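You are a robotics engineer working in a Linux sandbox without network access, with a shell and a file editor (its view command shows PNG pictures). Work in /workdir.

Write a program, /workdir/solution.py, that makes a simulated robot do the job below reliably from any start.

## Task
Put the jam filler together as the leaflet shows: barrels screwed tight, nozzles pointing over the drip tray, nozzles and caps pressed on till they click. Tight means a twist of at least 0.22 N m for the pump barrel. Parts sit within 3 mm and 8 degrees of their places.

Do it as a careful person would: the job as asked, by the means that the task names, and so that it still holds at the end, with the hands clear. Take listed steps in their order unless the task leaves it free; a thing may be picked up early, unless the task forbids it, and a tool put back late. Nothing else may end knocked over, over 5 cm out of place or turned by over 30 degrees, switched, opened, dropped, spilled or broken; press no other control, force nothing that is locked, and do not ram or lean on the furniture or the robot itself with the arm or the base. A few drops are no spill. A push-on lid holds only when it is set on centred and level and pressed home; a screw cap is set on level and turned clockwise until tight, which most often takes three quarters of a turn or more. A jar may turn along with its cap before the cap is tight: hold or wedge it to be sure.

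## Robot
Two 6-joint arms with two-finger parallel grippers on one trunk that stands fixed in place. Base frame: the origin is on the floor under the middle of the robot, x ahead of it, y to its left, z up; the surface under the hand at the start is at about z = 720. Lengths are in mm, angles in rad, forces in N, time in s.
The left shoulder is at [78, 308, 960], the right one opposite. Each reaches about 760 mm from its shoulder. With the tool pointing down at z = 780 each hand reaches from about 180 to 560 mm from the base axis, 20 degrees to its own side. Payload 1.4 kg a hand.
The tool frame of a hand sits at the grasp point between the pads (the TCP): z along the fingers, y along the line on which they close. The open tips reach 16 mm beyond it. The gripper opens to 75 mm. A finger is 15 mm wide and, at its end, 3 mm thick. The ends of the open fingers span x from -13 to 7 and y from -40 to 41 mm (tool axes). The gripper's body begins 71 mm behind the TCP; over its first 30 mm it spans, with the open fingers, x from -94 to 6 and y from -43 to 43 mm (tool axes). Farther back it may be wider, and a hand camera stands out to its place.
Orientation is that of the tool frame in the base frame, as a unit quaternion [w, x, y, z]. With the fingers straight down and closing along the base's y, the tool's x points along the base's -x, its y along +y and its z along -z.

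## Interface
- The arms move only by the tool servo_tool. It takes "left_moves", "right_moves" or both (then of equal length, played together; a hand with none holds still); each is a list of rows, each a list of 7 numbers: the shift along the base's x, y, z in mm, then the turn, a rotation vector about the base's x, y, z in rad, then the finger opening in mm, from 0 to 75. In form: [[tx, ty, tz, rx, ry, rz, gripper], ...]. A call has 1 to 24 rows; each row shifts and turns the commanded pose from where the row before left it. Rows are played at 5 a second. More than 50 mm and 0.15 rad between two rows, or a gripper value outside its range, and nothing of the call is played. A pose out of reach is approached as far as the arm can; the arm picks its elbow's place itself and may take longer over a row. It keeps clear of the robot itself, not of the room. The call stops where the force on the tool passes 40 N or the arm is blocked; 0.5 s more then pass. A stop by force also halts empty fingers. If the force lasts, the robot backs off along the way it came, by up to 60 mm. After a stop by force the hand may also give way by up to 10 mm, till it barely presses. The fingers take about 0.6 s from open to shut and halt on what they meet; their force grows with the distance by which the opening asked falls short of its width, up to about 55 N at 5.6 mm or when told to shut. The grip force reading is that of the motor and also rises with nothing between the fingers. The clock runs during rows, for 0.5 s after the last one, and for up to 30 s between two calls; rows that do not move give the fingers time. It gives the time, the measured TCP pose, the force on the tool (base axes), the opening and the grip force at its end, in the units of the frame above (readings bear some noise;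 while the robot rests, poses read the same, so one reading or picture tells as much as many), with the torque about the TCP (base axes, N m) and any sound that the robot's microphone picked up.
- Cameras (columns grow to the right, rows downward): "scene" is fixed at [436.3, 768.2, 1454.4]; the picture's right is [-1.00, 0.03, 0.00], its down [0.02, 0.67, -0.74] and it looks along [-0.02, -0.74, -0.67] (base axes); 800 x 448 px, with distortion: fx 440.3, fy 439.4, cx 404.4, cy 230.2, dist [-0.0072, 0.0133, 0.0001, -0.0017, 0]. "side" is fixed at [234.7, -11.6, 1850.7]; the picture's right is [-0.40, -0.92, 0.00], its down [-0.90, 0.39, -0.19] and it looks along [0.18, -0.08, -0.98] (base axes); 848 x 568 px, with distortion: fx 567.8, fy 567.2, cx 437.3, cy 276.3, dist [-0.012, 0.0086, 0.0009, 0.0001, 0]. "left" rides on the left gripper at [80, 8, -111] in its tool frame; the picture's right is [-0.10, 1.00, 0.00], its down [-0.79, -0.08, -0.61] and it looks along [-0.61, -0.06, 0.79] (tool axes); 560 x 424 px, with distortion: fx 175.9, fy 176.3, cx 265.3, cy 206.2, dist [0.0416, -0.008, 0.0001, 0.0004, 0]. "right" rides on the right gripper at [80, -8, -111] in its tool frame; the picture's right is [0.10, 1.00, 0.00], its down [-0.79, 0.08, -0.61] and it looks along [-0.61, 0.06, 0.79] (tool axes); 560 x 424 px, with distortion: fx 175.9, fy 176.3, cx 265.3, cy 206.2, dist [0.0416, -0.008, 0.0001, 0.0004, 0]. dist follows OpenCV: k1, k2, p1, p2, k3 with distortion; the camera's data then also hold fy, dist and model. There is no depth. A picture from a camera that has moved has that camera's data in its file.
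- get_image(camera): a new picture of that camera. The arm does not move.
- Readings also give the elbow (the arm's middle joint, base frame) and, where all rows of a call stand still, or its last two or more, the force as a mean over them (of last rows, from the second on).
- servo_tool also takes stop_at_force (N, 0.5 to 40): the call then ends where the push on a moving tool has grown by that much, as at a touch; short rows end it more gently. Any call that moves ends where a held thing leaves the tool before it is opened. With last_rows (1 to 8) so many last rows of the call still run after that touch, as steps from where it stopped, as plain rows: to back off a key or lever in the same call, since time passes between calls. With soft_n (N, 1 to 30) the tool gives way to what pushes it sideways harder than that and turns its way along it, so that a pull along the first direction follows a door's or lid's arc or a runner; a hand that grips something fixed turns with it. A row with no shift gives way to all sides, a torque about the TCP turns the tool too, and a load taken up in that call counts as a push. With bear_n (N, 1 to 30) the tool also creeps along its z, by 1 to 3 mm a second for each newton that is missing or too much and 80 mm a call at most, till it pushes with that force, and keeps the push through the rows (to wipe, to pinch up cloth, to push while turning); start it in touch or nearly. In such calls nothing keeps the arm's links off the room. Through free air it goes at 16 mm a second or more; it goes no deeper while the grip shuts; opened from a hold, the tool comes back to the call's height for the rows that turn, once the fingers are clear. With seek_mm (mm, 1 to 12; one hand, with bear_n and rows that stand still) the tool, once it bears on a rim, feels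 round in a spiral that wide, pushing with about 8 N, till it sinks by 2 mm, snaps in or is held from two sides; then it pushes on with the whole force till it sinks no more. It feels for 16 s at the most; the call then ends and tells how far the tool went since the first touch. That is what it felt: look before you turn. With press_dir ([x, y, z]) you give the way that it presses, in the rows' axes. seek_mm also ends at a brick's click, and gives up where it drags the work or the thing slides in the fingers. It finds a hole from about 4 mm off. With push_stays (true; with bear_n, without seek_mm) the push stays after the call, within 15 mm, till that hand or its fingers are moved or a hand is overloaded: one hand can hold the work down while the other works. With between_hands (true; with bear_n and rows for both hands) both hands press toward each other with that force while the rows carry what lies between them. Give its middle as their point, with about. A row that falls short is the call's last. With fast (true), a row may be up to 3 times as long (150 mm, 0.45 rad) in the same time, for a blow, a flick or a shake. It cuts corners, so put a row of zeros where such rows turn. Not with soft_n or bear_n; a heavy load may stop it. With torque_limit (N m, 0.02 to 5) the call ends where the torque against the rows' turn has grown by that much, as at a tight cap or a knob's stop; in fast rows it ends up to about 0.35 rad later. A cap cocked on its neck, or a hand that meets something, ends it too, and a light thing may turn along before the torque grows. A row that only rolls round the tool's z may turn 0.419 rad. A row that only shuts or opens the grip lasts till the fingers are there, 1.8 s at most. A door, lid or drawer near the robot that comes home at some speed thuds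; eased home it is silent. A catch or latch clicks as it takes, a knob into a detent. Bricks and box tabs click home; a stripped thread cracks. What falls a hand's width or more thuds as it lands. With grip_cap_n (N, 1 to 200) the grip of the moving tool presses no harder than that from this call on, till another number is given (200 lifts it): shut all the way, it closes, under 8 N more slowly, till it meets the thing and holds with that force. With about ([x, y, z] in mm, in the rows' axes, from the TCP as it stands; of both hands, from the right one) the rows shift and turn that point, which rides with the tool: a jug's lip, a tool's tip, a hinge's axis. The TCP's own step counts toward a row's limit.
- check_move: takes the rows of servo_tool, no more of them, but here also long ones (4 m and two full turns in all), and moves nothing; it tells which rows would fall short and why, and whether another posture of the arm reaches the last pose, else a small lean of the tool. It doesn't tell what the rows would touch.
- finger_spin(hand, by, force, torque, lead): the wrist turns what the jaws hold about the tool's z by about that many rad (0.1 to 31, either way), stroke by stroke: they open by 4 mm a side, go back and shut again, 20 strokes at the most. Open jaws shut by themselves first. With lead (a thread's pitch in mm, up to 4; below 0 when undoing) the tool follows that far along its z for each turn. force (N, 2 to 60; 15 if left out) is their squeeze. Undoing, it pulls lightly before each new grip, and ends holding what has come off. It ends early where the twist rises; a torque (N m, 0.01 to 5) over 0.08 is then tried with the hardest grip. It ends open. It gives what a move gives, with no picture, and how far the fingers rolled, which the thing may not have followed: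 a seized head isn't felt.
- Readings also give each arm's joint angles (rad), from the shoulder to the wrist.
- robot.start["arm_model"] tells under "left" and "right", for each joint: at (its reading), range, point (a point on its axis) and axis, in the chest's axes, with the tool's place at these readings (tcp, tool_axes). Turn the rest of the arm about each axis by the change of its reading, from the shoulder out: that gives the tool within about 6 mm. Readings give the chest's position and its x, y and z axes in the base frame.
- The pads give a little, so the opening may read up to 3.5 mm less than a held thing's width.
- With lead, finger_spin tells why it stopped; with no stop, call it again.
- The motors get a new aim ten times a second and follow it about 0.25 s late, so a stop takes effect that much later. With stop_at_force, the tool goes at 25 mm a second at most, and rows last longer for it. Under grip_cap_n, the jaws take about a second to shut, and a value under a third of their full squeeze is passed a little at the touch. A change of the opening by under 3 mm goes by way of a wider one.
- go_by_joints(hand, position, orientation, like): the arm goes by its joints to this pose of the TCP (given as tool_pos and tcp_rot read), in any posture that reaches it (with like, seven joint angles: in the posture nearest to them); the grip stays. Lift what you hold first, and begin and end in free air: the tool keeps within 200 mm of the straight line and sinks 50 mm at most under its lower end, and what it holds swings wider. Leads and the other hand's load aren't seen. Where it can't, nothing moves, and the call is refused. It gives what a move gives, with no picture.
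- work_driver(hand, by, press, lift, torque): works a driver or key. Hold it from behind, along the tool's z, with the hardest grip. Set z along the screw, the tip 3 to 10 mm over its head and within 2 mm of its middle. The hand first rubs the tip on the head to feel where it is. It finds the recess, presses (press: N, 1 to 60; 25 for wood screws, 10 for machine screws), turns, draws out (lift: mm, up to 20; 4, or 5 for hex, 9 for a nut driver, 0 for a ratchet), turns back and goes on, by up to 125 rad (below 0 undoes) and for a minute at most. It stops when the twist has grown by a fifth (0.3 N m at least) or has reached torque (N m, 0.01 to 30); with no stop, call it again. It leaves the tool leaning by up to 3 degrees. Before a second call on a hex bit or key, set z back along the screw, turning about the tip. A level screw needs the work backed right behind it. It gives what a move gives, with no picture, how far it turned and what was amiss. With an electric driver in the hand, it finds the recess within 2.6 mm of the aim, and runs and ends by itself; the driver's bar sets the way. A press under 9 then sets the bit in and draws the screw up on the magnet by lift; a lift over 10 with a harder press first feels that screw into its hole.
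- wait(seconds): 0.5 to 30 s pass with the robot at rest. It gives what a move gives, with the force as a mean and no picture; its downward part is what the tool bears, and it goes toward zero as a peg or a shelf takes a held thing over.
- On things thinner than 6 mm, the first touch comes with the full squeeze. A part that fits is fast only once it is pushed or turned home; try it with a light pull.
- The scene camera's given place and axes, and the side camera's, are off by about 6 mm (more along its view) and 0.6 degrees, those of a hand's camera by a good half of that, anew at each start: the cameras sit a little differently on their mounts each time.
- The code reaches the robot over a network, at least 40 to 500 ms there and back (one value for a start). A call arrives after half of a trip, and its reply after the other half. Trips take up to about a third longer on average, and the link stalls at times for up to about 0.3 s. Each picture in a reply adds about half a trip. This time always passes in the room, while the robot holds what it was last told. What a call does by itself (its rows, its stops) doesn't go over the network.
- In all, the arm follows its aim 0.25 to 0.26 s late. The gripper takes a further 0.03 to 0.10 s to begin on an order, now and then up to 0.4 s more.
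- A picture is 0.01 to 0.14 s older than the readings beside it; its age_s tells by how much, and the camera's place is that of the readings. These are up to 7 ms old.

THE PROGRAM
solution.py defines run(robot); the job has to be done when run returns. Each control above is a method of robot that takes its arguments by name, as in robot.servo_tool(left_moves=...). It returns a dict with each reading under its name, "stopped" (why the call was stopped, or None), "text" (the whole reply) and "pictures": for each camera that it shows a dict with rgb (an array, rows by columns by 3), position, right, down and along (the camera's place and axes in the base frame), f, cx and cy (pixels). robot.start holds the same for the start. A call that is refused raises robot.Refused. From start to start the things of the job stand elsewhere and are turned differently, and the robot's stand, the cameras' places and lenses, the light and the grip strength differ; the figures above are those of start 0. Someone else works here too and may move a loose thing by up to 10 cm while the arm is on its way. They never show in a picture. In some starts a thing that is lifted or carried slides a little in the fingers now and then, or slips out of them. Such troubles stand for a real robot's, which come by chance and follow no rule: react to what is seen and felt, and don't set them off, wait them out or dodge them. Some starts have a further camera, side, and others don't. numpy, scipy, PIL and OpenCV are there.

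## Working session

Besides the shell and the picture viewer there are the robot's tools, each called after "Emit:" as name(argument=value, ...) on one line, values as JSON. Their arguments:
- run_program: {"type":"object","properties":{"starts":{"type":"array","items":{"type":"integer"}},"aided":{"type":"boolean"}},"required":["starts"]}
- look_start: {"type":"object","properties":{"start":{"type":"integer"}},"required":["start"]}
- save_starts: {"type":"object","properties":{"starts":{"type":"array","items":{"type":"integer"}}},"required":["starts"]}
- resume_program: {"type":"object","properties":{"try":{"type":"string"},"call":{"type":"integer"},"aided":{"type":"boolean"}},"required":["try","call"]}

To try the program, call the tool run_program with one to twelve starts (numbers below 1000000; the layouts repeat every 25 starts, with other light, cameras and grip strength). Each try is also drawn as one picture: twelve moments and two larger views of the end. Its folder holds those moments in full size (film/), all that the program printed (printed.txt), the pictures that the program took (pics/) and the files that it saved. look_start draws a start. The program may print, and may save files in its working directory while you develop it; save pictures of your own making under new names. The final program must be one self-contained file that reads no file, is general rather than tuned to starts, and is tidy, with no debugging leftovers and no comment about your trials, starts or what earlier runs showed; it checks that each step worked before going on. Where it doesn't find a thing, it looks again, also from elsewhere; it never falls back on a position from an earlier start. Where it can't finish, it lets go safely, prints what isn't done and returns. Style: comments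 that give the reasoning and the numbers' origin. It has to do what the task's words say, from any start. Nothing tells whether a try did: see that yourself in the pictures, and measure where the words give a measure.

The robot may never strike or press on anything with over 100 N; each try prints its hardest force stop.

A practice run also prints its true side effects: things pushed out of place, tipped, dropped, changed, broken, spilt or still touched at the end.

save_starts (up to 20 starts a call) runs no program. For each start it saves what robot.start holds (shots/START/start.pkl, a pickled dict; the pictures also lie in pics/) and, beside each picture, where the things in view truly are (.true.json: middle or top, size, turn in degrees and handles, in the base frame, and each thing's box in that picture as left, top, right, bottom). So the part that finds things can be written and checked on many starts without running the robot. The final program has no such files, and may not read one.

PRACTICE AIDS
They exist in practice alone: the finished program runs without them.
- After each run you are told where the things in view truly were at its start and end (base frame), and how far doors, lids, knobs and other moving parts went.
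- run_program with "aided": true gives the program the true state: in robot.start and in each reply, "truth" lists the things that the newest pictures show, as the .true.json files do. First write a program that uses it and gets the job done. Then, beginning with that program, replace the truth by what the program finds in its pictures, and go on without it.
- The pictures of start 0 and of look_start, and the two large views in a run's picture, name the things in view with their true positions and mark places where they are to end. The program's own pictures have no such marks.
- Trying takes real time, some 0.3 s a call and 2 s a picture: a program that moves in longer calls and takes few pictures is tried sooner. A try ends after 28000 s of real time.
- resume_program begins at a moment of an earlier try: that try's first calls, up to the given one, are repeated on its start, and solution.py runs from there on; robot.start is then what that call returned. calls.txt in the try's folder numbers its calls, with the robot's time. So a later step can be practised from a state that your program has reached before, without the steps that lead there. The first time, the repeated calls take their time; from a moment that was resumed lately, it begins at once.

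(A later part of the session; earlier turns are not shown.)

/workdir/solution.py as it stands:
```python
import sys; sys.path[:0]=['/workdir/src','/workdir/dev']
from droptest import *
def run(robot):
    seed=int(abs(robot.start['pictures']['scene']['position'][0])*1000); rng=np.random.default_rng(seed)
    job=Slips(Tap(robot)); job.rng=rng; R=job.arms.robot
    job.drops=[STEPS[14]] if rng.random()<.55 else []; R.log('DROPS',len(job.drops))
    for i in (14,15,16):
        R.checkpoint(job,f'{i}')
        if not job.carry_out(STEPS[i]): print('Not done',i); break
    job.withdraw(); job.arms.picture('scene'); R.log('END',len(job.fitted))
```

Emit:
run_program(starts=[322,313,321,317,312,306,300,308], aided=true)

```text
start 322: the program ran to its end; ended at 235 s after 178 calls; force stops 0; side effects: none; picture: runs/034_start322/film.png
truly, at the start (base frame, mm): drip tray middle [407.0, -192.0, 729.0], turned -101.0 degrees; pump valve middle [515.0, 332.0, 730.0], turned -92.0 degrees; seal ring middle [451.0, 359.0, 724.0], turned -74.0 degrees; piston middle [732.0, 210.0, 769.0], turned -175.0 degrees; pump valve middle [451.0, 432.0, 730.0], turned -35.0 degrees; seal ring middle [370.0, 258.0, 724.0], turned -127.0 degrees; piston middle [564.0, 256.0, 769.0], turned -67.0 degrees; push bar middle [376.0, 70.0, 732.0], turned 96.0 degrees; jam hopper middle [679.0, -160.0, 787.0], turned -95.0 degrees; follower plate middle [511.0, -313.0, 750.0], turned 74.0 degrees; hopper lid middle [612.0, 421.0, 736.0], turned 22.0 degrees; pump barrel middle [648.0, 262.0, 755.0], turned -55.0 degrees; piston cap middle [440.0, 246.0, 731.0], turned -81.0 degrees; filling nozzle middle [583.0, -97.0, 747.0], turned -95.0 degrees; pump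 barrel middle [745.0, 378.0, 755.0], turned -131.0 degrees; piston cap middle [385.0, -80.0, 731.0], turned -2.0 degrees
truly, at the end (base frame, mm): drip tray middle [407.0, -192.0, 729.0], turned -101.0 degrees; pump valve middle [515.0, 332.0, 730.0], turned -92.0 degrees; seal ring middle [451.0, 359.0, 724.0], turned -74.0 degrees; piston middle [732.0, 210.0, 769.0], turned -175.0 degrees; pump valve middle [451.0, 432.0, 730.0], turned -35.0 degrees; seal ring middle [370.0, 258.0, 724.0], turned -127.0 degrees; piston middle [564.0, 256.0, 769.0], turned -67.0 degrees; push bar middle [376.0, 70.0, 732.0], turned 96.0 degrees; jam hopper middle [638.0, 50.0, 824.0], turned -72.0 degrees; follower plate middle [638.0, 49.0, 841.0], turned 103.0 degrees; hopper lid middle [637.0, 51.0, 891.0], turned -15.0 degrees; pump barrel middle [648.0, 262.0, 755.0], turned -55.0 degrees; piston cap middle [440.0, 246.0, 731.0], turned -81.0 degrees; filling nozzle middle [583.0, -97.0, 747.0], turned -95.0 degrees; pump barrel middle [745.0, 378.0, 755.0], turned -131.0 degrees; piston cap middle [385.0, -80.0, 731.0], turned -2.0 degrees

start 313: the program ran to its end; ended at 459 s after 192 calls; force stops 0; side effects: none; picture: runs/034_start313/film.png
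truly, at the start (base frame, mm): drip tray middle [317.0, -274.0, 729.0], turned -53.0 degrees; pump valve middle [432.0, 66.0, 730.0], turned 125.0 degrees; seal ring middle [316.0, 132.0, 724.0], turned -151.0 degrees; piston middle [621.0, -186.0, 769.0], turned 154.0 degrees; pump valve middle [551.0, 122.0, 730.0], turned -4.0 degrees; seal ring middle [626.0, 61.0, 724.0], turned -85.0 degrees; piston middle [554.0, 184.0, 769.0], turned 10.0 degrees; push bar middle [301.0, -73.0, 732.0], turned -98.0 degrees; jam hopper middle [580.0, -320.0, 787.0], turned -90.0 degrees; follower plate middle [377.0, -464.0, 750.0], turned -17.0 degrees; hopper lid middle [447.0, 251.0, 736.0], turned 169.0 degrees; pump barrel middle [287.0, 209.0, 755.0], turned -85.0 degrees; piston cap middle [514.0, 61.0, 731.0], turned 112.0 degrees; filling nozzle middle [478.0, -265.0, 747.0], turned -90.0 degrees; pump barrel middle [602.0, 308.0, 755.0], turned 176.0 degrees; piston cap middle [409.0, -271.0, 731.0], turned 165.0 degrees
truly, at the end (base frame, mm): drip tray middle [317.0, -274.0, 729.0], turned -53.0 degrees; pump valve middle [432.0, 66.0, 730.0], turned 125.0 degrees; seal ring middle [316.0, 132.0, 724.0], turned -151.0 degrees; piston middle [621.0, -186.0, 769.0], turned 154.0 degrees; pump valve middle [551.0, 122.0, 730.0], turned -4.0 degrees; seal ring middle [626.0, 61.0, 724.0], turned -85.0 degrees; piston middle [554.0, 184.0, 769.0], turned 10.0 degrees; push bar middle [301.0, -73.0, 732.0], turned -98.0 degrees; jam hopper middle [560.0, -245.0, 772.0], turned -59.0 degrees; follower plate middle [377.0, -464.0, 750.0], turned -17.0 degrees; hopper lid middle [447.0, 251.0, 736.0], turned 169.0 degrees; pump barrel middle [287.0, 209.0, 755.0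], turned -85.0 degrees; piston cap middle [514.0, 61.0, 731.0], turned 112.0 degrees; filling nozzle middle [478.0, -266.0, 747.0], turned -90.0 degrees; pump barrel middle [602.0, 308.0, 755.0], turned 176.0 degrees; piston cap middle [409.0, -271.0, 731.0], turned 165.0 degrees
hopper: dropped
hopper: the hopper isn't where it was
hopper: the hopper isn't where it was
hopper: the hopper isn't where it was
hopper: the hopper isn't where it was
hopper: the hopper isn't where it was
hopper: the hopper isn't where it was
hopper: the hopper isn't where it was
Not done 14

start 321: the program ran to its end; ended at 262 s after 167 calls; force stops 0; side effects: none; picture: runs/034_start321/film.png
truly, at the start (base frame, mm): drip tray middle [361.0, -173.0, 729.0], turned -77.0 degrees; pump valve middle [652.0, 441.0, 730.0], turned 122.0 degrees; seal ring middle [419.0, 199.0, 724.0], turned 109.0 degrees; piston middle [680.0, 333.0, 769.0], turned 90.0 degrees; pump valve middle [677.0, 167.0, 730.0], turned -145.0 degrees; seal ring middle [491.0, 335.0, 724.0], turned -40.0 degrees; piston middle [589.0, 351.0, 769.0], turned 154.0 degrees; push bar middle [334.0, 98.0, 732.0], turned -88.0 degrees; jam hopper middle [634.0, -181.0, 787.0], turned -94.0 degrees; follower plate middle [376.0, -317.0, 750.0], turned 174.0 degrees; hopper lid middle [380.0, 307.0, 736.0], turned -82.0 degrees; pump barrel middle [574.0, 259.0, 755.0], turned -76.0 degrees; piston cap middle [349.0, 219.0, 731.0], turned 176.0 degrees; filling nozzle middle [536.0, -118.0, 747.0], turned -94.0 degrees; pump barrel middle [548.0, 537.0, 755.0], turned -129.0 degrees; piston cap middle [440.0, -156.0, 731.0], turned -13.0 degrees
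truly, at the end (base frame, mm): drip tray middle [361.0, -173.0, 729.0], turned -77.0 degrees; pump valve middle [652.0, 441.0, 730.0], turned 122.0 degrees; seal ring middle [419.0, 199.0, 724.0], turned 109.0 degrees; piston middle [680.0, 333.0, 769.0], turned 90.0 degrees; pump valve middle [677.0, 167.0, 730.0], turned -145.0 degrees; seal ring middle [491.0, 335.0, 724.0], turned -40.0 degrees; piston middle [589.0, 351.0, 769.0], turned 154.0 degrees; push bar middle [334.0, 98.0, 732.0], turned -88.0 degrees; jam hopper middle [589.0, 50.0, 824.0], turned -84.0 degrees; follower plate middle [588.0, 50.0, 841.0], turned -163.0 degrees; hopper lid middle [587.0, 51.0, 891.0], turned -104.0 degrees; pump barrel middle [574.0, 259.0, 755.0], turned -76.0 degrees; piston cap middle [349.0, 219.0, 731.0], turned 176.0 degrees; filling nozzle middle [537.0, -118.0, 747.0], turned -94.0 degrees; pump barrel middle [548.0, 537.0, 755.0], turned -129.0 degrees; piston cap middle [440.0, -156.0, 731.0], turned -13.0 degrees

start 317: the program ran to its end; ended at 378 s after 222 calls; force stops 0; side effects: none; picture: runs/034_start317/film.png
truly, at the start (base frame, mm): drip tray middle [380.0, -115.0, 729.0], turned -80.0 degrees; pump valve middle [361.0, -15.0, 730.0], turned 171.0 degrees; seal ring middle [677.0, 449.0, 724.0], turned 133.0 degrees; piston middle [665.0, 219.0, 769.0], turned 103.0 degrees; pump valve middle [661.0, 281.0, 730.0], turned -27.0 degrees; seal ring middle [388.0, 361.0, 724.0], turned -58.0 degrees; piston middle [399.0, 253.0, 769.0], turned -45.0 degrees; push bar middle [362.0, 107.0, 732.0], turned 89.0 degrees; jam hopper middle [636.0, -118.0, 787.0], turned -85.0 degrees; follower plate middle [417.0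, -276.0, 750.0], turned -155.0 degrees; hopper lid middle [457.0, 464.0, 736.0], turned -83.0 degrees; pump barrel middle [545.0, 336.0, 755.0], turned -166.0 degrees; piston cap middle [313.0, 150.0, 731.0], turned -164.0 degrees; filling nozzle middle [530.0, -72.0, 747.0], turned -85.0 degrees; pump barrel middle [362.0, 500.0, 755.0], turned 86.0 degrees; piston cap middle [453.0, -94.0, 731.0], turned 58.0 degrees
truly, at the end (base frame, mm): drip tray middle [380.0, -115.0, 729.0], turned -80.0 degrees; pump valve middle [361.0, -15.0, 730.0], turned 171.0 degrees; seal ring middle [677.0, 449.0, 724.0], turned 133.0 degrees; piston middle [665.0, 219.0, 769.0], turned 103.0 degrees; pump valve middle [661.0, 281.0, 730.0], turned -27.0 degrees; seal ring middle [388.0, 361.0, 724.0], turned -58.0 degrees; piston middle [399.0, 253.0, 769.0], turned -45.0 degrees; push bar middle [362.0, 107.0, 732.0], turned 89.0 degrees; jam hopper middle [587.0, 101.0, 824.0], turned -60.0 degrees; follower plate middle [584.0, 101.0, 841.0], turned -105.0 degrees; hopper lid middle [586.0, 100.0, 891.0], turned -128.0 degrees; pump barrel middle [545.0, 336.0, 755.0], turned -166.0 degrees; piston cap middle [313.0, 150.0, 731.0], turned -164.0 degrees; filling nozzle middle [530.0, -73.0, 747.0], turned -85.0 degrees; pump barrel middle [362.0, 500.0, 755.0], turned 86.0 degrees; piston cap middle [453.0, -94.0, 731.0], turned 58.0 degrees
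hopper: dropped
follower: the filler isn't where it was

start 312: the program ran to its end; ended at 228 s after 151 calls; force stops 0; side effects: none; picture: runs/034_start312/film.png
truly, at the start (base frame, mm): drip tray middle [359.0, -162.0, 729.0], turned -94.0 degrees; pump valve middle [598.0, 349.0, 730.0], turned -34.0 degrees; seal ring middle [420.0, 286.0, 724.0], turned -79.0 degrees; piston middle [671.0, 200.0, 769.0], turned 83.0 degrees; pump valve middle [684.0, 254.0, 730.0], turned -56.0 degrees; seal ring middle [637.0, 421.0, 724.0], turned 50.0 degrees; piston middle [687.0, 46.0, 769.0], turned 163.0 degrees; push bar middle [337.0, 135.0, 732.0], turned -78.0 degrees; jam hopper middle [651.0, -134.0, 787.0], turned -87.0 degrees; follower plate middle [453.0, -110.0, 750.0], turned -88.0 degrees; hopper lid middle [456.0, 509.0, 736.0], turned -137.0 degrees; pump barrel middle [550.0, 280.0, 755.0], turned 175.0 degrees; piston cap middle [350.0, 295.0, 731.0], turned 59.0 degrees; filling nozzle middle [547.0, -83.0, 747.0], turned -87.0 degrees; pump barrel middle [458.0, 386.0, 755.0], turned 110.0 degrees; piston cap middle [430.0, -204.0, 731.0], turned -35.0 degrees
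truly, at the end (base frame, mm): drip tray middle [359.0, -162.0, 729.0], turned -94.0 degrees; pump valve middle [598.0, 349.0, 730.0], turned -34.0 degrees; seal ring middle [420.0, 286.0, 724.0], turned -79.0 degrees; piston middle [671.0, 200.0, 769.0], turned 83.0 degrees; pump valve middle [684.0, 254.0, 730.0], turned -56.0 degrees; seal ring middle [637.0, 421.0, 724.0], turned 50.0 degrees; piston middle [687.0, 46.0, 769.0], turned 163.0 degrees; push bar middle [337.0, 135.0, 732.0], turned -78.0 degrees; jam hopper middle [587.0, 100.0, 824.0], turned -58.0 degrees; follower plate middle [586.0, 100.0, 841.0], turned -65.0 degrees; hopper lid middle [586.0, 99.0, 891.0], turned 170.0 degrees; pump barrel middle [550.0, 280.0, 755.0], turned 175.0 degrees; piston cap middle [350.0, 295.0, 731.0], turned 59.0 degrees; filling nozzle middle [548.0, -84.0, 747.0], turned -87.0 degrees; pump barrel middle [458.0, 386.0, 755.0], turned 110.0 degrees; piston cap middle [430.0, -204.0, 731.0], turned -35.0 degrees

start 306: the program ran to its end; ended at 194 s after 135 calls; force stops 0; side effects: none; picture: runs/034_start306/film.png
truly, at the start (base frame, mm): drip tray middle [404.0, -215.0, 729.0], turned 4.0 degrees; pump valve middle [404.0, 459.0, 730.0], turned -161.0 degrees; seal ring middle [572.0, 298.0, 724.0], turned -75.0 degrees; piston middle [497.0, 334.0, 769.0], turned 11.0 degrees; pump valve middle [260.0, 90.0, 730.0], turned -163.0 degrees; seal ring middle [332.0, 468.0, 724.0], turned 28.0 degrees; piston middle [617.0, 150.0, 769.0], turned -156.0 degrees; push bar middle [302.0, 150.0, 732.0], turned -90.0 degrees; jam hopper middle [580.0, -70.0, 787.0], turned -90.0 degrees; follower plate middle [362.0,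 -63.0, 750.0], turned -95.0 degrees; hopper lid middle [513.0, 439.0, 736.0], turned -144.0 degrees; pump barrel middle [398.0, 308.0, 755.0], turned -76.0 degrees; piston cap middle [303.0, 31.0, 731.0], turned 60.0 degrees; filling nozzle middle [478.0, -15.0, 747.0], turned -90.0 degrees; pump barrel middle [286.0, 272.0, 755.0], turned -97.0 degrees; piston cap middle [377.0, -144.0, 731.0], turned -74.0 degrees
truly, at the end (base frame, mm): drip tray middle [404.0, -215.0, 729.0], turned 4.0 degrees; pump valve middle [404.0, 459.0, 730.0], turned -161.0 degrees; seal ring middle [572.0, 298.0, 724.0], turned -75.0 degrees; piston middle [497.0, 334.0, 769.0], turned 11.0 degrees; pump valve middle [260.0, 90.0, 730.0], turned -163.0 degrees; seal ring middle [332.0, 468.0, 724.0], turned 28.0 degrees; piston middle [617.0, 150.0, 769.0], turned -156.0 degrees; push bar middle [302.0, 150.0, 732.0], turned -90.0 degrees; jam hopper middle [538.0, 150.0, 824.0], turned -71.0 degrees; follower plate middle [536.0, 151.0, 841.0], turned -66.0 degrees; hopper lid middle [536.0, 150.0, 891.0], turned 179.0 degrees; pump barrel middle [398.0, 308.0, 755.0], turned -76.0 degrees; piston cap middle [303.0, 31.0, 731.0], turned 60.0 degrees; filling nozzle middle [479.0, -16.0, 747.0], turned -90.0 degrees; pump barrel middle [286.0, 272.0, 755.0], turned -97.0 degrees; piston cap middle [377.0, -144.0, 731.0], turned -74.0 degrees

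start 300: the program ran to its end; ended at 257 s after 175 calls; force stops 0; side effects: none; picture: runs/034_start300/film.png
truly, at the start (base frame, mm): drip tray middle [428.0, -446.0, 729.0], turned 161.0 degrees; pump valve middle [651.0, 127.0, 730.0], turned 143.0 degrees; seal ring middle [562.0, 221.0, 724.0], turned 20.0 degrees; piston middle [477.0, 92.0, 769.0], turned -19.0 degrees; pump valve middle [653.0, 61.0, 730.0], turned 76.0 degrees; seal ring middle [642.0, 222.0, 724.0], turned -45.0 degrees; piston middle [580.0, 140.0, 769.0], turned 22.0 degrees; push bar middle [349.0, -51.0, 732.0], turned -97.0 degrees; jam hopper middle [643.0, -284.0, 787.0], turned -77.0 degrees; follower plate middle [419.0, -278.0, 750.0], turned 171.0 degrees; hopper lid middle [578.0, 357.0, 736.0], turned -137.0 degrees; pump barrel middle [674.0, -129.0, 755.0], turned -10.0 degrees; piston cap middle [410.0, 259.0, 731.0], turned -8.0 degrees; filling nozzle middle [531.0, -253.0, 747.0], turned -77.0 degrees; pump barrel middle [347.0, 246.0, 755.0], turned -29.0 degrees; piston cap middle [340.0, -274.0, 731.0], turned 107.0 degrees
truly, at the end (base frame, mm): drip tray middle [428.0, -446.0, 729.0], turned 161.0 degrees; pump valve middle [651.0, 127.0, 730.0], turned 143.0 degrees; seal ring middle [562.0, 221.0, 724.0], turned 20.0 degrees; piston middle [477.0, 92.0, 769.0], turned -19.0 degrees; pump valve middle [653.0, 61.0, 730.0], turned 76.0 degrees; seal ring middle [642.0, 222.0, 724.0], turned -45.0 degrees; piston middle [580.0, 140.0, 769.0], turned 22.0 degrees; push bar middle [349.0, -51.0, 732.0], turned -97.0 degrees; jam hopper middle [588.0, -50.0, 824.0], turned -112.0 degrees; follower plate middle [588.0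, -50.0, 841.0], turned -168.0 degrees; hopper lid middle [588.0, -50.0, 891.0], turned 178.0 degrees; pump barrel middle [675.0, -128.0, 755.0], turned -10.0 degrees; piston cap middle [410.0, 259.0, 731.0], turned -8.0 degrees; filling nozzle middle [531.0, -253.0, 747.0], turned -77.0 degrees; pump barrel middle [347.0, 246.0, 755.0], turned -29.0 degrees; piston cap middle [340.0, -274.0, 731.0], turned 107.0 degrees
hopper: dropped

start 308: the program ran to its end; ended at 808 s after 327 calls; force stops 0; side effects: none; picture: runs/034_start308/film.png
truly, at the start (base frame, mm): drip tray middle [396.0, -177.0, 729.0], turned -163.0 degrees; pump valve middle [390.0, 270.0, 730.0], turned 71.0 degrees; seal ring middle [370.0, 362.0, 724.0], turned 170.0 degrees; piston middle [560.0, 511.0, 769.0], turned -84.0 degrees; pump valve middle [343.0, 236.0, 730.0], turned -95.0 degrees; seal ring middle [498.0, 292.0, 724.0], turned -103.0 degrees; piston middle [740.0, 322.0, 769.0], turned 51.0 degrees; push bar middle [347.0, -13.0, 732.0], turned -77.0 degrees; jam hopper middle [630.0, -170.0, 787.0], turned -90.0 degrees; follower plate middle [418.0, -312.0, 750.0], turned 39.0 degrees; hopper lid middle [468.0, 392.0, 736.0], turned -101.0 degrees; pump barrel middle [496.0, 216.0, 755.0], turned -102.0 degrees; piston cap middle [607.0, 354.0, 731.0], turned 14.0 degrees; filling nozzle middle [528.0, -115.0, 747.0], turned -90.0 degrees; pump barrel middle [609.0, 284.0, 755.0], turned -2.0 degrees; piston cap middle [412.0, -90.0, 731.0], turned 143.0 degrees
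truly, at the end (base frame, mm): drip tray middle [396.0, -177.0, 729.0], turned -163.0 degrees; pump valve middle [390.0, 270.0, 730.0], turned 71.0 degrees; seal ring middle [370.0, 362.0, 724.0], turned 170.0 degrees; piston middle [560.0, 511.0, 769.0], turned -84.0 degrees; pump valve middle [343.0, 236.0, 730.0], turned -95.0 degrees; seal ring middle [498.0, 292.0, 724.0], turned -103.0 degrees; piston middle [740.0, 322.0, 769.0], turned 51.0 degrees; push bar middle [347.0, -13.0, 732.0], turned -77.0 degrees; jam hopper middle [678.0, -82.0, 769.0], turned -127.0 degrees; follower plate middle [418.0, -312.0, 750.0], turned 39.0 degrees; hopper lid middle [468.0, 392.0, 736.0], turned -101.0 degrees; pump barrel middle [496.0, 216.0, 755.0], turned -102.0 degrees; piston cap middle [607.0, 354.0, 731.0], turned 14.0 degrees; filling nozzle middle [527.0, -115.0, 743.0], turned -90.0 degrees; pump barrel middle [609.0, 284.0, 755.0], turned -2.0 degrees; piston cap middle [412.0, -90.0, 731.0], turned 143.0 degrees
hopper: dropped
hopper: the hopper isn't where it was
hopper: the hopper wasn't gripped as meant
hopper: the hopper isn't where it was
hopper: the hopper isn't where it was
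hopper: the hopper wasn't gripped as meant
hopper: the hopper isn't where it was
hopper: the hopper isn't where it was
Not done 14
```

```bash
cd /workdir; for s in 313 308; do echo == $s; awk '/DROPPED/{f=1} f' runs/034_start$s/log.txt | grep -v "     \. \|vantage\|  home\|trace" | cut -c1-170 | head -42; done
```

```text
== 313
37 DROPPED hopper [ 510.2 -125.7  934.7]
37 TROUBLE dropped [([561.0, -245.0, 772.0], [697.0, 847.0], 46)]
49    enter hopper 145/0.16 lean 1 [ 533.3 -105.3  822.5] 
49    enter hopper 156/0.11 lean 1 [ 577.8 -325.   786.6] 
49    suspects hopper [[356.0, -86.0, 765.0], [563.0, -251.0, 765.0], [356.0, -128.0, 765.0], [527.0, -317.0, 765.0], [356.0, -149.0, 765.0]]
53    close hopper fallen 0.30 standing [0.18]
53    enter hopper 273/0.45 lean 70 [357.5 -94.2 762.2] 
53 TROUBLE (surveyed) [([560.0, -245.0, 772.0], [696.0, 849.0], 46)]
53 ### 14 hopper right tilt 30 cost 1.9 at [368.6 -40.1 741.7] lean 70 
56   LOW hopper part 98/0.24 filler 0.82/145 L0 refined 0.40 [-6. -3.] 
56 TROUBLE the hopper isn't where it was [([560.0, -245.0, 772.0], [696.0, 849.0], 46)]
67    enter hopper 208/0.18 lean 1 [ 533.2 -104.9  823.7] 
67    enter hopper 164/0.12 lean 1 [ 577.6 -324.9  786.1] 
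67    suspects hopper [[326.0, -95.0, 765.0], [356.0, -89.0, 765.0], [356.0, -62.0, 765.0], [356.0, -110.0, 765.0], [332.0, -119.0, 765.0]]
71    close hopper fallen 0.29 standing [0.24]
71    enter hopper 187/0.34 lean 0 [345.7 -97.4 779. ] 
76    close hopper fallen 0.31 standing [0.23]
76    enter hopper 304/0.45 lean 80 [346.2 -98.1 777.5] 
76 TROUBLE (surveyed) [([560.0, -245.0, 772.0], [696.0, 849.0], 46)]
76 ### 14 hopper right tilt 290 cost 15.7 at [ 403.6 -106.5  767.1] lean 80 STOP [381.1 330.5 765. ] lean 90
78   LOW hopper part 69/0.12 filler 0.84/87 L0 refined 0.30 [-10.5 -13.5] 
78 TROUBLE the hopper isn't where it was [([560.0, -245.0, 772.0], [696.0, 849.0], 46)]
89    enter hopper 177/0.14 lean 0 [ 532.6 -104.4  823.6] 
89    enter hopper 152/0.10 lean 1 [ 577.2 -324.5  787.1] 
89    suspects hopper [[335.0, -110.0, 765.0], [326.0, -74.0, 765.0], [353.0, -131.0, 765.0], [335.0, -167.0, 765.0], [332.0, -137.0, 765.0]]
94    close hopper fallen 0.32 standing [0.24]
94    enter hopper 231/0.42 lean 83 [ 341.5 -112.7  775.4] 
94 TROUBLE (surveyed) [([560.0, -245.0, 772.0], [696.0, 849.0], 46)]
94 ### 14 hopper right tilt 65 cost 4.1 at [ 283.2 -107.1  768.2] lean 83 
96   LOW hopper part 54/0.41 filler 0.81/142 L0 refined 0.41 [ 1.5 -7.5] 
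96 TROUBLE the hopper isn't where it was [([560.0, -245.0, 772.0], [696.0, 849.0], 46)]
107    enter hopper 183/0.13 lean 0 [ 532.6 -103.9  823.9] 
107    enter hopper 143/0.09 lean 1 [ 576.8 -324.2  786. ] 
107    suspects hopper [[335.0, -119.0, 765.0], [326.0, -74.0, 765.0], [335.0, -137.0, 765.0], [353.0, -131.0, 765.0], [308.0, -185.0, 765.0]]
112    close hopper fallen 0.30 standing [0.26]
112    enter hopper 187/0.37 lean 0 [346.9 -93.8 778.9] 
116    close hopper fallen 0.34 standing [0.24]
116    enter hopper 311/0.48 lean 77 [325.  -86.5 776.4] 
116 TROUBLE (surveyed) [([560.0, -245.0, 772.0], [696.0, 849.0], 46)]
116 ### 14 hopper right tilt 35 cost 3.0 at [329.1 -29.2 763. ] lean 77 
119   LOW hopper part 96/0.16 filler 0.78/143 L0 refined 0.42 [ 12.  -19.5] 
119 TROUBLE the hopper isn't where it was [([560.0, -245.0, 772.0], [696.0, 849.0], 46)]
== 308
37 DROPPED hopper [617.1 -20.9 944.3]
37 TROUBLE dropped [([632.0, -63.0, 911.0], [850.0, 973.0], 2)]
38    heard thud
51    enter hopper 225/0.28 lean 1 [589.9  54.9 823. ] 
51    enter hopper 223/0.22 lean 2 [ 629.6 -163.   784.5] 
51    suspects hopper [[485.0, 415.0, 779.0], [275.0, 540.0, 779.0]]
57    close hopper fallen 0.25 standing [0.17]
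61    close hopper fallen 0.22 standing [0.19]
76    enter hopper 551/0.30 lean 1 [590.   55.1 822.9] 
76    enter hopper 386/0.20 lean 1 [ 629.5 -162.2  785.9] 
76    suspects hopper [[714.0, 120.0, 779.0], [714.0, 169.0, 779.0], [418.0, -26.0, 779.0], [334.0, 54.0, 779.0]]
82    close hopper fallen 0.41 standing [0.31]
82    enter hopper 227/0.62 lean 105 [724.3 119.6 782.4] 
82 TROUBLE (surveyed) [([678.0, -82.0, 769.0], [695.0, 843.0], 52)]
82 ### 14 hopper left tilt 250 cost 7.3 at [709.7 174.6 797.9] lean 105 STOP [381.1 450.5 765. ] lean 90
86   LOW hopper part 73/0.32 filler 0.94/14 L0 refined 0.36 [10.5  6. ] 
86 TROUBLE the hopper isn't where it was [([678.0, -82.0, 769.0], [695.0, 843.0], 52)]
97    enter hopper 208/0.25 lean 1 [589.7  55.2 823.3] 
97    enter hopper 124/0.25 lean 1 [ 629.6 -162.4  786. ] 
97    suspects hopper [[281.0, 142.0, 779.0], [503.0, 444.0, 779.0], [275.0, 540.0, 779.0], [276.0, 432.0, 779.0]]
104    close hopper fallen 0.21 standing [0.21]
111    close hopper fallen 0.21 standing [0.16]
116    close hopper fallen 0.21 standing [0.19]
121    close hopper fallen 0.19 standing [0.18]
135    enter hopper 634/0.29 lean 1 [590.   55.5 823.2] 
135    enter hopper 512/0.24 lean 2 [ 629.7 -163.1  784.5] 
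135    suspects hopper [[713.0, 116.0, 779.0], [656.0, -6.0, 779.0]]
141    close hopper fallen 0.40 standing [0.32]
141    enter hopper 203/0.52 lean 104 [729.1 101.3 775.4] 
141 TROUBLE (surveyed) [([678.0, -82.0, 769.0], [695.0, 843.0], 52)]
141 ### 14 hopper left tilt 260 cost 7.9 at [713.9 156.4 790. ] lean 104 STOP [381.1 450.5 765. ] lean 90
144    SHIFTED hopper 76/0.28>69/0.54 [19.   4.8 -0.1  1.1 -3.3 -7.6] 
149   LOW hopper part 77/0.48 filler 1.00/1 L0 refined 0.41 [0. 0.] 
152 TROUBLE the hopper wasn't gripped as meant [([678.0, -82.0, 769.0], [695.0, 843.0], 52)]
164 TROUBLE (surveyed) [([678.0, -82.0, 769.0], [695.0, 843.0], 52)]
164 ### 14 hopper left tilt 270 cost 8.1 at [730.5 162.  789.5] lean 105 STOP [381.1 450.5 765. ] lean 90
167   LOW hopper part 69/0.35 filler 0.13/5 L0 refined 0.36 [1.5 0. ] 
167 TROUBLE the hopper isn't where it was [([678.0, -82.0, 769.0], [695.0, 843.0], 52)]
178    enter hopper 203/0.26 lean 1 [588.6  55.2 822.9] 
178    enter hopper 123/0.27 lean 1 [ 628.8 -162.2  785.2] 
178    suspects hopper [[280.0, 142.0, 779.0], [503.0, 444.0, 779.0]]
186    close hopper fallen 0.21 standing [0.21]
```

```bash
cd /workdir; for s in 322 321 317 312 306 300; do echo == $s; grep "###\|out of rack\|brought\|centred\|  left\|TROUBLE\|SLID\|LOW\|DROPPED" runs/034_start$s/log.txt | sed 's/filler [0-9./]* L.//; s/F\[[^]]*\]//' | cut -c1-130; done
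```

```text
== 322
24 ### 14 hopper right tilt 55 cost 2.3 at [ 678.1 -157.7  728.2] lean 0 
36    out of rack [ 1.4  0.  -2.3] 0.89/11 [-3.6 -3.   0.4 -0.   0.2 -1.9]
38   brought t68 off[-6.1 -7.3] z86.2 lean[0.7 0.9] part 96/0.58   w6.4  | d[ 1.9 -3.5] z85 tilt1
60   centred t92 off[1.8 1.1] z48.4 lean[-1.  -0.8] part 78/0.61   w5.8  | d[ 1.7 -3.8] z49 tilt1
67    SLID hopper 76/0.21>74/0.58 [-2.2 -0.7  3.2  0.2 -1.2 -0.1] d[ 1.8 -4.1] z44 tilt1
67   centred t100 off[3.  1.3] z44.2 lean[-1.2 -0.7] part 74/0.58   w5.4  | d[ 1.8 -4.1] z44 tilt1
74   centred t108 off[1.7 0.7] z48.4 lean[-0.5 -0.4] part 77/0.62   w5.4  | d[ 1.4 -3.8] z49 tilt1
78   left 76/0.50 t112 off[0.9 0.4] z43.7 lean[0.5 0.1] part 76/0.52    | d[ 1.7 -3.5] z45 tilt0
78 ### 15 follower right tilt 55 cost 5.8 at [ 510.2 -311.3  720.3] lean 0 
91   brought t128 off[-1.4  3.6] z187.8 lean[-0.5 -0.2] part 63/0.91   w16.8  | d[-1.7 -5. ] z189 tilt0
114   LOW held follower part 0/0.00  d[-1.4 -4.9] z98 tilt0
120   LOW held follower part 0/0.00  d[-1.4 -5.4] z100 tilt0
120   centred t163 off[-0.5 -1. ] z99.1 lean[0.1 0. ] part 0/0.00   w16.8  | d[-1.4 -5.4] z100 tilt0
124   left 8/0.65 t166 off[ 0.1 -0.4] z90.2 lean[ 0.1 -0.4] part 8/1.00    | d[ 1.5 -3.7] z91 tilt0
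124 ### 16 lid left tilt 45 cost 1.5 at [608.8 424.2 719.6] lean 0 
138   brought t188 off[-5.7  6.3] z177.5 lean[ 1.4 -0.8] part 61/0.65   w18.7  | d[ 1.4 -2.4] z176 tilt2
166   centred t220 off[ 0.7 -0.3] z160.9 lean[-0.9  0.5] part 62/0.58   w18.7  | d[-0.3 -1.9] z161 tilt1
170   centred t225 off[-0.4  0. ] z154.6 lean[ 0.5 -0.2] part 46/0.90   w18.7  | d[-0.6 -2.1] z155 tilt0
174   left 57/0.81 t228 off[-0.2  0.2] z154.5 lean[ 1.  -0.5] part 57/0.90    | d[ 0.1 -2. ] z155 tilt0
== 321
26 ### 14 hopper right tilt 45 cost 1.5 at [ 629.2 -173.5  727.8] lean 0 
38    out of rack [ 2.8  0.6 -1.9] 0.77/21 [-0.6  1.3 -1.3  1.1  1.3  1.6]
40   LOW held hopper part 95/0.16  d[11.4 -0.2] z77 tilt6
40   brought t81 off[-8.4 -2.2] z83.4 lean[1.4 1.1] part 95/0.16   w4.2  | d[11.4 -0.2] z77 tilt6
45    SLID hopper 95/0.09>93/0.51 [-11.5   1.8  12.5  -0.   -7.    0.8] d[ 4.6 -6.9] z65 tilt7
81   centred t136 off[0.3 0. ] z48.9 lean[-0.2  0.3] part 82/0.67   w4.2  | d[ 4.6 -8.9] z49 tilt1
86   left 99/0.58 t142 off[1.  0.8] z44.0 lean[0.1 0.1] part 99/0.53    | d[ 5.1 -8.8] z45 tilt0
86 ### 15 follower right tilt 45 cost 3.1 at [ 373.3 -311.8  720.6] lean 0 
100   brought t165 off[-4.  -0.9] z178.0 lean[0.4 0.9] part 65/0.85   w16.7  | d[ 1.8 -9.2] z179 tilt1
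121   centred t193 off[ 0.3 -0. ] z100.7 lean[-0.  -0.1] part 5/0.82   w16.7  | d[ 2.4 -9.1] z102 tilt0
125   left 14/0.69 t197 off[-0.2 -0.2] z90.3 lean[-0.3 -0.2] part 14/1.00    | d[ 4.1 -7.8] z91 tilt0
125 ### 16 lid left tilt 40 cost 1.2 at [372.9 313.  720.3] lean 0 
139   brought t222 off[-2.9  1.8] z184.3 lean[ 0.4 -0.1] part 61/0.79   w18.6  | d[ 4.1 -7.7] z184 tilt1
152    SLID lid 50/0.67>52/0.91 [-1.3 -0.2  0.8 -0.1  1.2  0.2] d[ 2.2 -6.3] z156 tilt0
158   centred t246 off[-1.1 -0.3] z156.5 lean[ 0.3 -0.1] part 47/0.93   w18.6  | d[ 2.6 -6.8] z157 tilt1
162   left 60/0.78 t250 off[-0.  -0.4] z154.0 lean[ 0.9 -0.2] part 60/0.90    | d[ 3.4 -6.2] z155 tilt0
== 317
24 ### 14 hopper right tilt 55 cost 2.3 at [ 639.  -119.4  727.9] lean 0 
35    out of rack [-0.6 -1.5 -1.2] 0.93/11 [-2.6 -0.2  0.6 -1.   0.7 -0.8]
37 DROPPED hopper [601.2  59.8 940.1]
37 TROUBLE dropped [([699.0, -79.0, 765.0], [701.0, 830.0], 90)]
55 TROUBLE (surveyed) [([699.0, -79.0, 765.0], [701.0, 830.0], 90)]
55 ### 14 hopper right tilt 65 cost 3.9 at [697.6 -19.8 764.6] lean 90 
70   brought t160 off[-4.4 -2.6] z81.8 lean[0.9 0.7] part 93/0.69   w5.9  | d[-2.   0.8] z81 tilt1
89   centred t183 off[1.1 0.1] z46.2 lean[ 0.3 -0.2] part 86/0.69   w5.8  | d[-1.5 -0.1] z47 tilt0
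93   centred t188 off[1.3 0. ] z47.1 lean[-0.5 -0.4] part 87/0.73   w5.8  | d[-1.8  0.2] z47 tilt1
96   centred t192 off[ 1.2 -0. ] z47.5 lean[ 0. -0.] part 88/0.63   w5.8  | d[-1.3 -0.1] z48 tilt0
100   left 73/0.69 t196 off[ 0.8 -0.2] z44.0 lean[0.4 0. ] part 73/0.82    | d[-1.4  0.4] z45 tilt0
100 ### 15 follower left tilt 50 cost 4.4 at [ 420.7 -278.8  720.3] lean 0 
124 TROUBLE the filler isn't where it was [([554.0, 53.0, 919.0], [881.0, 958.0], 11)]
131 TROUBLE (surveyed) [([417.0, 117.0, 903.0], [854.0, 952.0], 41)]
134   brought t258 off[-4.5 -1.7] z183.8 lean[ 0.7 -0.1] part 62/0.88   w16.8  | d[-4.   1.8] z185 tilt1
152   LOW held follower part 0/0.00  d[-4.4  1.8] z97 tilt1
155   centred t286 off[0.  1.6] z99.4 lean[-0.  -0.3] part 5/1.00   w16.6  | d[-3.7  2.5] z100 tilt1
158   centred t290 off[-0.5  1.2] z100.5 lean[-0.4 -0.2] part 5/1.00   w16.6  | d[-4.   1.9] z101 tilt1
161   centred t294 off[ 0.  -0.2] z99.4 lean[ 0.  -0.1] part 5/1.00   w16.6  | d[-3.7  2.2] z100 tilt1
165   left 8/0.74 t298 off[-0.2  0.1] z89.4 lean[-0.1  0.2] part 8/0.87    | d[-3.2  1.3] z91 tilt0
167   left 24/0.67 t299 off[-0.8  0.3] z89.7 lean[-1.   0.3] part 23/0.78    | d[-2.  1.] z91 tilt0
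167 ### 16 lid left tilt 35 cost 0.9 at [454.4 462.4 720.1] lean 0 
180   brought t319 off[0.8 0.6] z184.8 lean[-0.1 -0.3] part 56/0.85   w18.6  | d[-2.8  0.8] z184 tilt1
204   centred t352 off[0.7 0.6] z155.7 lean[-0.1 -0. ] part 51/0.94   w18.4  | d[-2.7  1. ] z155 tilt1
209   centred t359 off[0.1 0.8] z157.3 lean[ 0.  -0.2] part 58/0.85   w18.4  | d[-2.   0.9] z157 tilt1
214   centred t366 off[-0.9  0. ] z155.2 lean[ 0.1 -0.1] part 51/0.95   w18.4  | d[-2.1  1.7] z155 tilt1
218   left 64/0.78 t369 off[-1.1  0.1] z154.7 lean[ 0.9 -0.1] part 64/0.89    | d[-2.3  0.7] z155 tilt0
== 312
24 ### 14 hopper right tilt 50 cost 2.1 at [ 649.9 -137.9  727.9] lean 0 
35    out of rack [ 3.4  1.  -2.3] 0.66/12 [-1.7 -0.6  0.6 -1.2  1.1 -1.3]
37   brought t72 off[-5.8 -6. ] z83.0 lean[1.2 0.8] part 89/0.83   w5.6  | d[1.5 3.7] z82 tilt1
62   centred t103 off[ 0.5 -0.4] z49.1 lean[-0.1 -0.1] part 86/0.84   w5.6  | d[2.2 3.1] z49 tilt0
66   left 75/0.55 t106 off[ 0.5 -0.4] z44.2 lean[0.6 0.1] part 75/0.74    | d[1.6 3.8] z45 tilt0
66 ### 15 follower left tilt 35 cost 0.9 at [ 451.7 -114.3  720.5] lean 0 
82   brought t135 off[-3.9  0.6] z190.8 lean[ 0.3 -0.3] part 69/0.83   w16.7  | d[-0.3  4.4] z192 tilt1
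102   centred t161 off[-0.5  0.2] z102.1 lean[ 0.2 -0.1] part 15/0.82   w16.7  | d[-0.8  5. ] z103 tilt0
106   left 27/0.63 t165 off[-0.7  0.4] z90.1 lean[ 0.  -0.1] part 27/0.75    | d[1.3 3.6] z91 tilt0
106 ### 16 lid left tilt 35 cost 0.9 at [453.  505.5 720. ] lean 0 
119   brought t185 off[2.8 3.7] z188.7 lean[-0.6 -0.4] part 59/0.63   w18.4  | d[-0.8  3.9] z188 tilt1
136   centred t207 off[-1.1 -1.3] z159.7 lean[0.1 0. ] part 58/0.72   w18.4  | d[-0.7  4.1] z160 tilt1
139   centred t211 off[-0.9 -1.2] z157.1 lean[ 0.3 -0.1] part 51/0.86   w18.4  | d[-1.  4.] z157 tilt1
143   centred t216 off[-0.2 -0.7] z159.7 lean[-0.1 -0.1] part 58/0.85   w18.4  | d[-0.5  3.5] z160 tilt1
147   left 64/0.76 t219 off[-0.2 -0.7] z153.9 lean[ 1.  -0.2] part 64/0.81    | d[-0.1  3.6] z155 tilt0
== 306
24 ### 14 hopper left tilt 45 cost 1.6 at [578.6 -73.1 728.3] lean 0 
37    out of rack [ 0.9 -0.2 -2.5] 0.94/36 [-2.2 -3.  -0.5 -0.4  1.5 -2.4]
39   brought t78 off[-2.7  0.1] z89.9 lean[ 0.3 -0.1] part 97/0.56   w5.2  | d[1.  2.3] z89 tilt0
57   centred t99 off[-0.1  0.3] z48.6 lean[ 0.5 -0. ] part 82/0.72   w5.2  | d[0.9 3.3] z49 tilt1
61   left 99/0.59 t102 off[ 0.6 -0.3] z44.7 lean[ 0.2 -0.1] part 99/0.66    | d[1.6 2.7] z45 tilt0
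61 ### 15 follower left tilt 25 cost 0.5 at [361.1 -65.3 720.5] lean 0 
74   brought t120 off[-2.7 -0.2] z182.4 lean[ 0.7 -0.5] part 66/0.87   w16.7  | d[-0.9  3. ] z183 tilt1
92   centred t142 off[-0.3  0.1] z100.1 lean[ 0.6 -0.3] part 25/0.92   w16.5  | d[-0.1  2.5] z101 tilt0
96   left 33/0.61 t145 off[-0.7  0.7] z88.8 lean[ 0.7 -0.2] part 33/0.75    | d[-0.2  2.7] z91 tilt0
96 ### 16 lid left tilt 20 cost 0.3 at [511.7 436.6 719.8] lean 0 
110   brought t164 off[-1.7  2.4] z181.7 lean[ 0.7 -0.6] part 54/0.92   w18.4  | d[-0.  2.] z182 tilt1
127   centred t183 off[-0.4 -0.2] z159.2 lean[-0.3  0. ] part 53/0.94   w18.5  | d[-0.   2.4] z159 tilt1
131   left 63/0.80 t187 off[-0.7 -0.1] z154.1 lean[ 1.3 -0.2] part 63/0.90    | d[-0.1  2.3] z155 tilt0
== 300
23 ### 14 hopper right tilt 35 cost 0.9 at [ 645.6 -288.1  728. ] lean 0 
36    out of rack [-0.7  0.  -2.7] 0.56/19 [-2.9 -1.9 -2.3  0.2  0.7 -1.7]
38 DROPPED hopper [ 638.4 -203.3  943. ]
38 TROUBLE dropped [([646.0, -241.0, 897.0], [836.0, 958.0], 2)]
55 TROUBLE (surveyed) [([646.0, -188.0, 769.0], [690.0, 848.0], 52)]
55 ### 14 hopper right tilt 40 cost 1.8 at [ 689.5 -215.1  732. ] lean 52 
69   brought t129 off[-5.  -4.8] z84.9 lean[0.9 1. ] part 99/0.57   w4.6  | d[-3.1  3.9] z85 tilt1
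87   centred t149 off[ 0.7 -0.1] z48.7 lean[-0.4  0.1] part 86/0.70   w4.7  | d[-3.3  3.5] z49 tilt1
91   left 99/0.55 t152 off[ 0.8 -0.5] z44.0 lean[0.3 0.4] part 99/0.61    | d[-3.2  3.7] z45 tilt0
91 ### 15 follower right tilt 40 cost 1.2 at [ 422.5 -281.8  720.4] lean 0 
105   brought t170 off[-0.8  1.4] z184.7 lean[0.3 0. ] part 64/0.85   w16.5  | d[-5.8  3.2] z185 tilt0
125   centred t194 off[-0.7  0.2] z101.0 lean[0.  0.2] part 5/0.95   w16.5  | d[-5.2  3.6] z101 tilt0
129   left 16/0.73 t197 off[-0.4 -0. ] z91.1 lean[-0.4 -0.1] part 15/0.97    | d[-3.3  3.8] z91 tilt0
129 ### 16 lid left tilt 45 cost 1.5 at [581.9 353.5 719.6] lean 0 
143   brought t219 off[ 0.4 -0.4] z187.4 lean[-0.8 -0.1] part 62/0.65   w18.6  | d[-4.6  4. ] z188 tilt1
164   centred t243 off[-0.6  1.6] z155.5 lean[ 0.1 -0.1] part 45/0.97   w18.6  | d[-5.3  4.5] z156 tilt1
166   centred t245 off[-0.1  0.8] z157.6 lean[-0.1  0.1] part 49/0.85   w18.6  | d[-5.7  5.3] z158 tilt1
170   left 58/0.83 t248 off[ 0.6 -0.8] z153.9 lean[ 1.  -0.4] part 58/0.97    | d[-4.9  4.3] z155 tilt0
```

```bash
cd /workdir; ls; ls runs | tail -30; wc -l src/*.py; cat dev/ed.py; cat dev/build.py
```

```text
built028.py
dev
pics
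runs
shots
solution.py
src
src018
src020
src023
src024
src026
src027
src030
start0
030_start211
030_start214
030_start215
030_start216
030_start218
030_start219
030_start222
030_start224
031_start225
031_start226
031_start228
031_start229
031_start231
031_start232
031_start235
031_start237
031_start238
031_start240
031_start242
031_start246
032_start242
033_start242
034_start300
034_start306
034_start308
034_start312
034_start313
034_start317
034_start321
034_start322
   145 src/m1_kin.py
   322 src/m2_shapes.py
   496 src/m3_world.py
   267 src/m4_find.py
   345 src/m5_plan.py
   195 src/m6_arms.py
   348 src/m7_sight.py
   453 src/m8_job.py
  2571 total
def sub(path,old,new):
    path=path if path.startswith('/') else '/workdir/src/'+path
    s=open(path).read(); assert s.count(old)==1,(path,old,s.count(old))
    open(path,'w').write(s.replace(old,new))
def span(path,a,b,new):
    """replace from the start of a up to (not including) b"""
    path=path if path.startswith('/') else '/workdir/src/'+path
    s=open(path).read(); assert s.count(a)==1,(path,a,s.count(a)); i=s.index(a); j=len(s) if b is None else s.index(b,i+1)
    open(path,'w').write(s[:i]+new+s[j:])
"""join the modules into one file: python build.py OUT"""
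import glob,re,sys
HEAD='''"""Puts the jam filler together.

The leaflet's order is: drip tray, nozzles, valves, sealing rings, barrels, pistons, cross bar, caps,
hopper, follower, lid. Every fit has about a millimetre of play, while the arms' readings are off by
several millimetres and degrees. So one Kalman filter holds the arms' errors, the cameras' places and the
pose of every thing, and each picture updates it by matching the outlines of simple models of the parts.
Lengths are in mm, angles in rad, forces in N; poses are 4 x 4 matrices in the robot's base frame.
"""
from collections import namedtuple
from contextlib import suppress
from functools import cached_property, lru_cache

import cv2
import numpy as np
from scipy.spatial import ConvexHull
from scipy.spatial.transform import Rotation
'''
parts=[]
for f in sorted(glob.glob('/workdir/src/m?_*.py')):
    L=[l for l in open(f).read().split('\n') if '#DEV' not in l and not re.match(r'(import|from) ',l)]
    parts.append('\n'.join(L).strip('\n'))
s=HEAD+'\n'+'\n\n\n'.join(parts)+'\n\n\ndef run(robot):\n    Job(robot).run()\n'
s=re.sub(r',\n\s+\)\)\n','))\n',s)
s=re.sub(r'\n\n\n+(    )',r'\n\n\1',s); s=re.sub(r'\n{4,}','\n\n\n',s)
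compile(s,'solution.py','exec'); open(sys.argv[1],'w').write(s); print(len(s.split('\n')),'lines; longest',max(map(len,s.split('\n'))))
```

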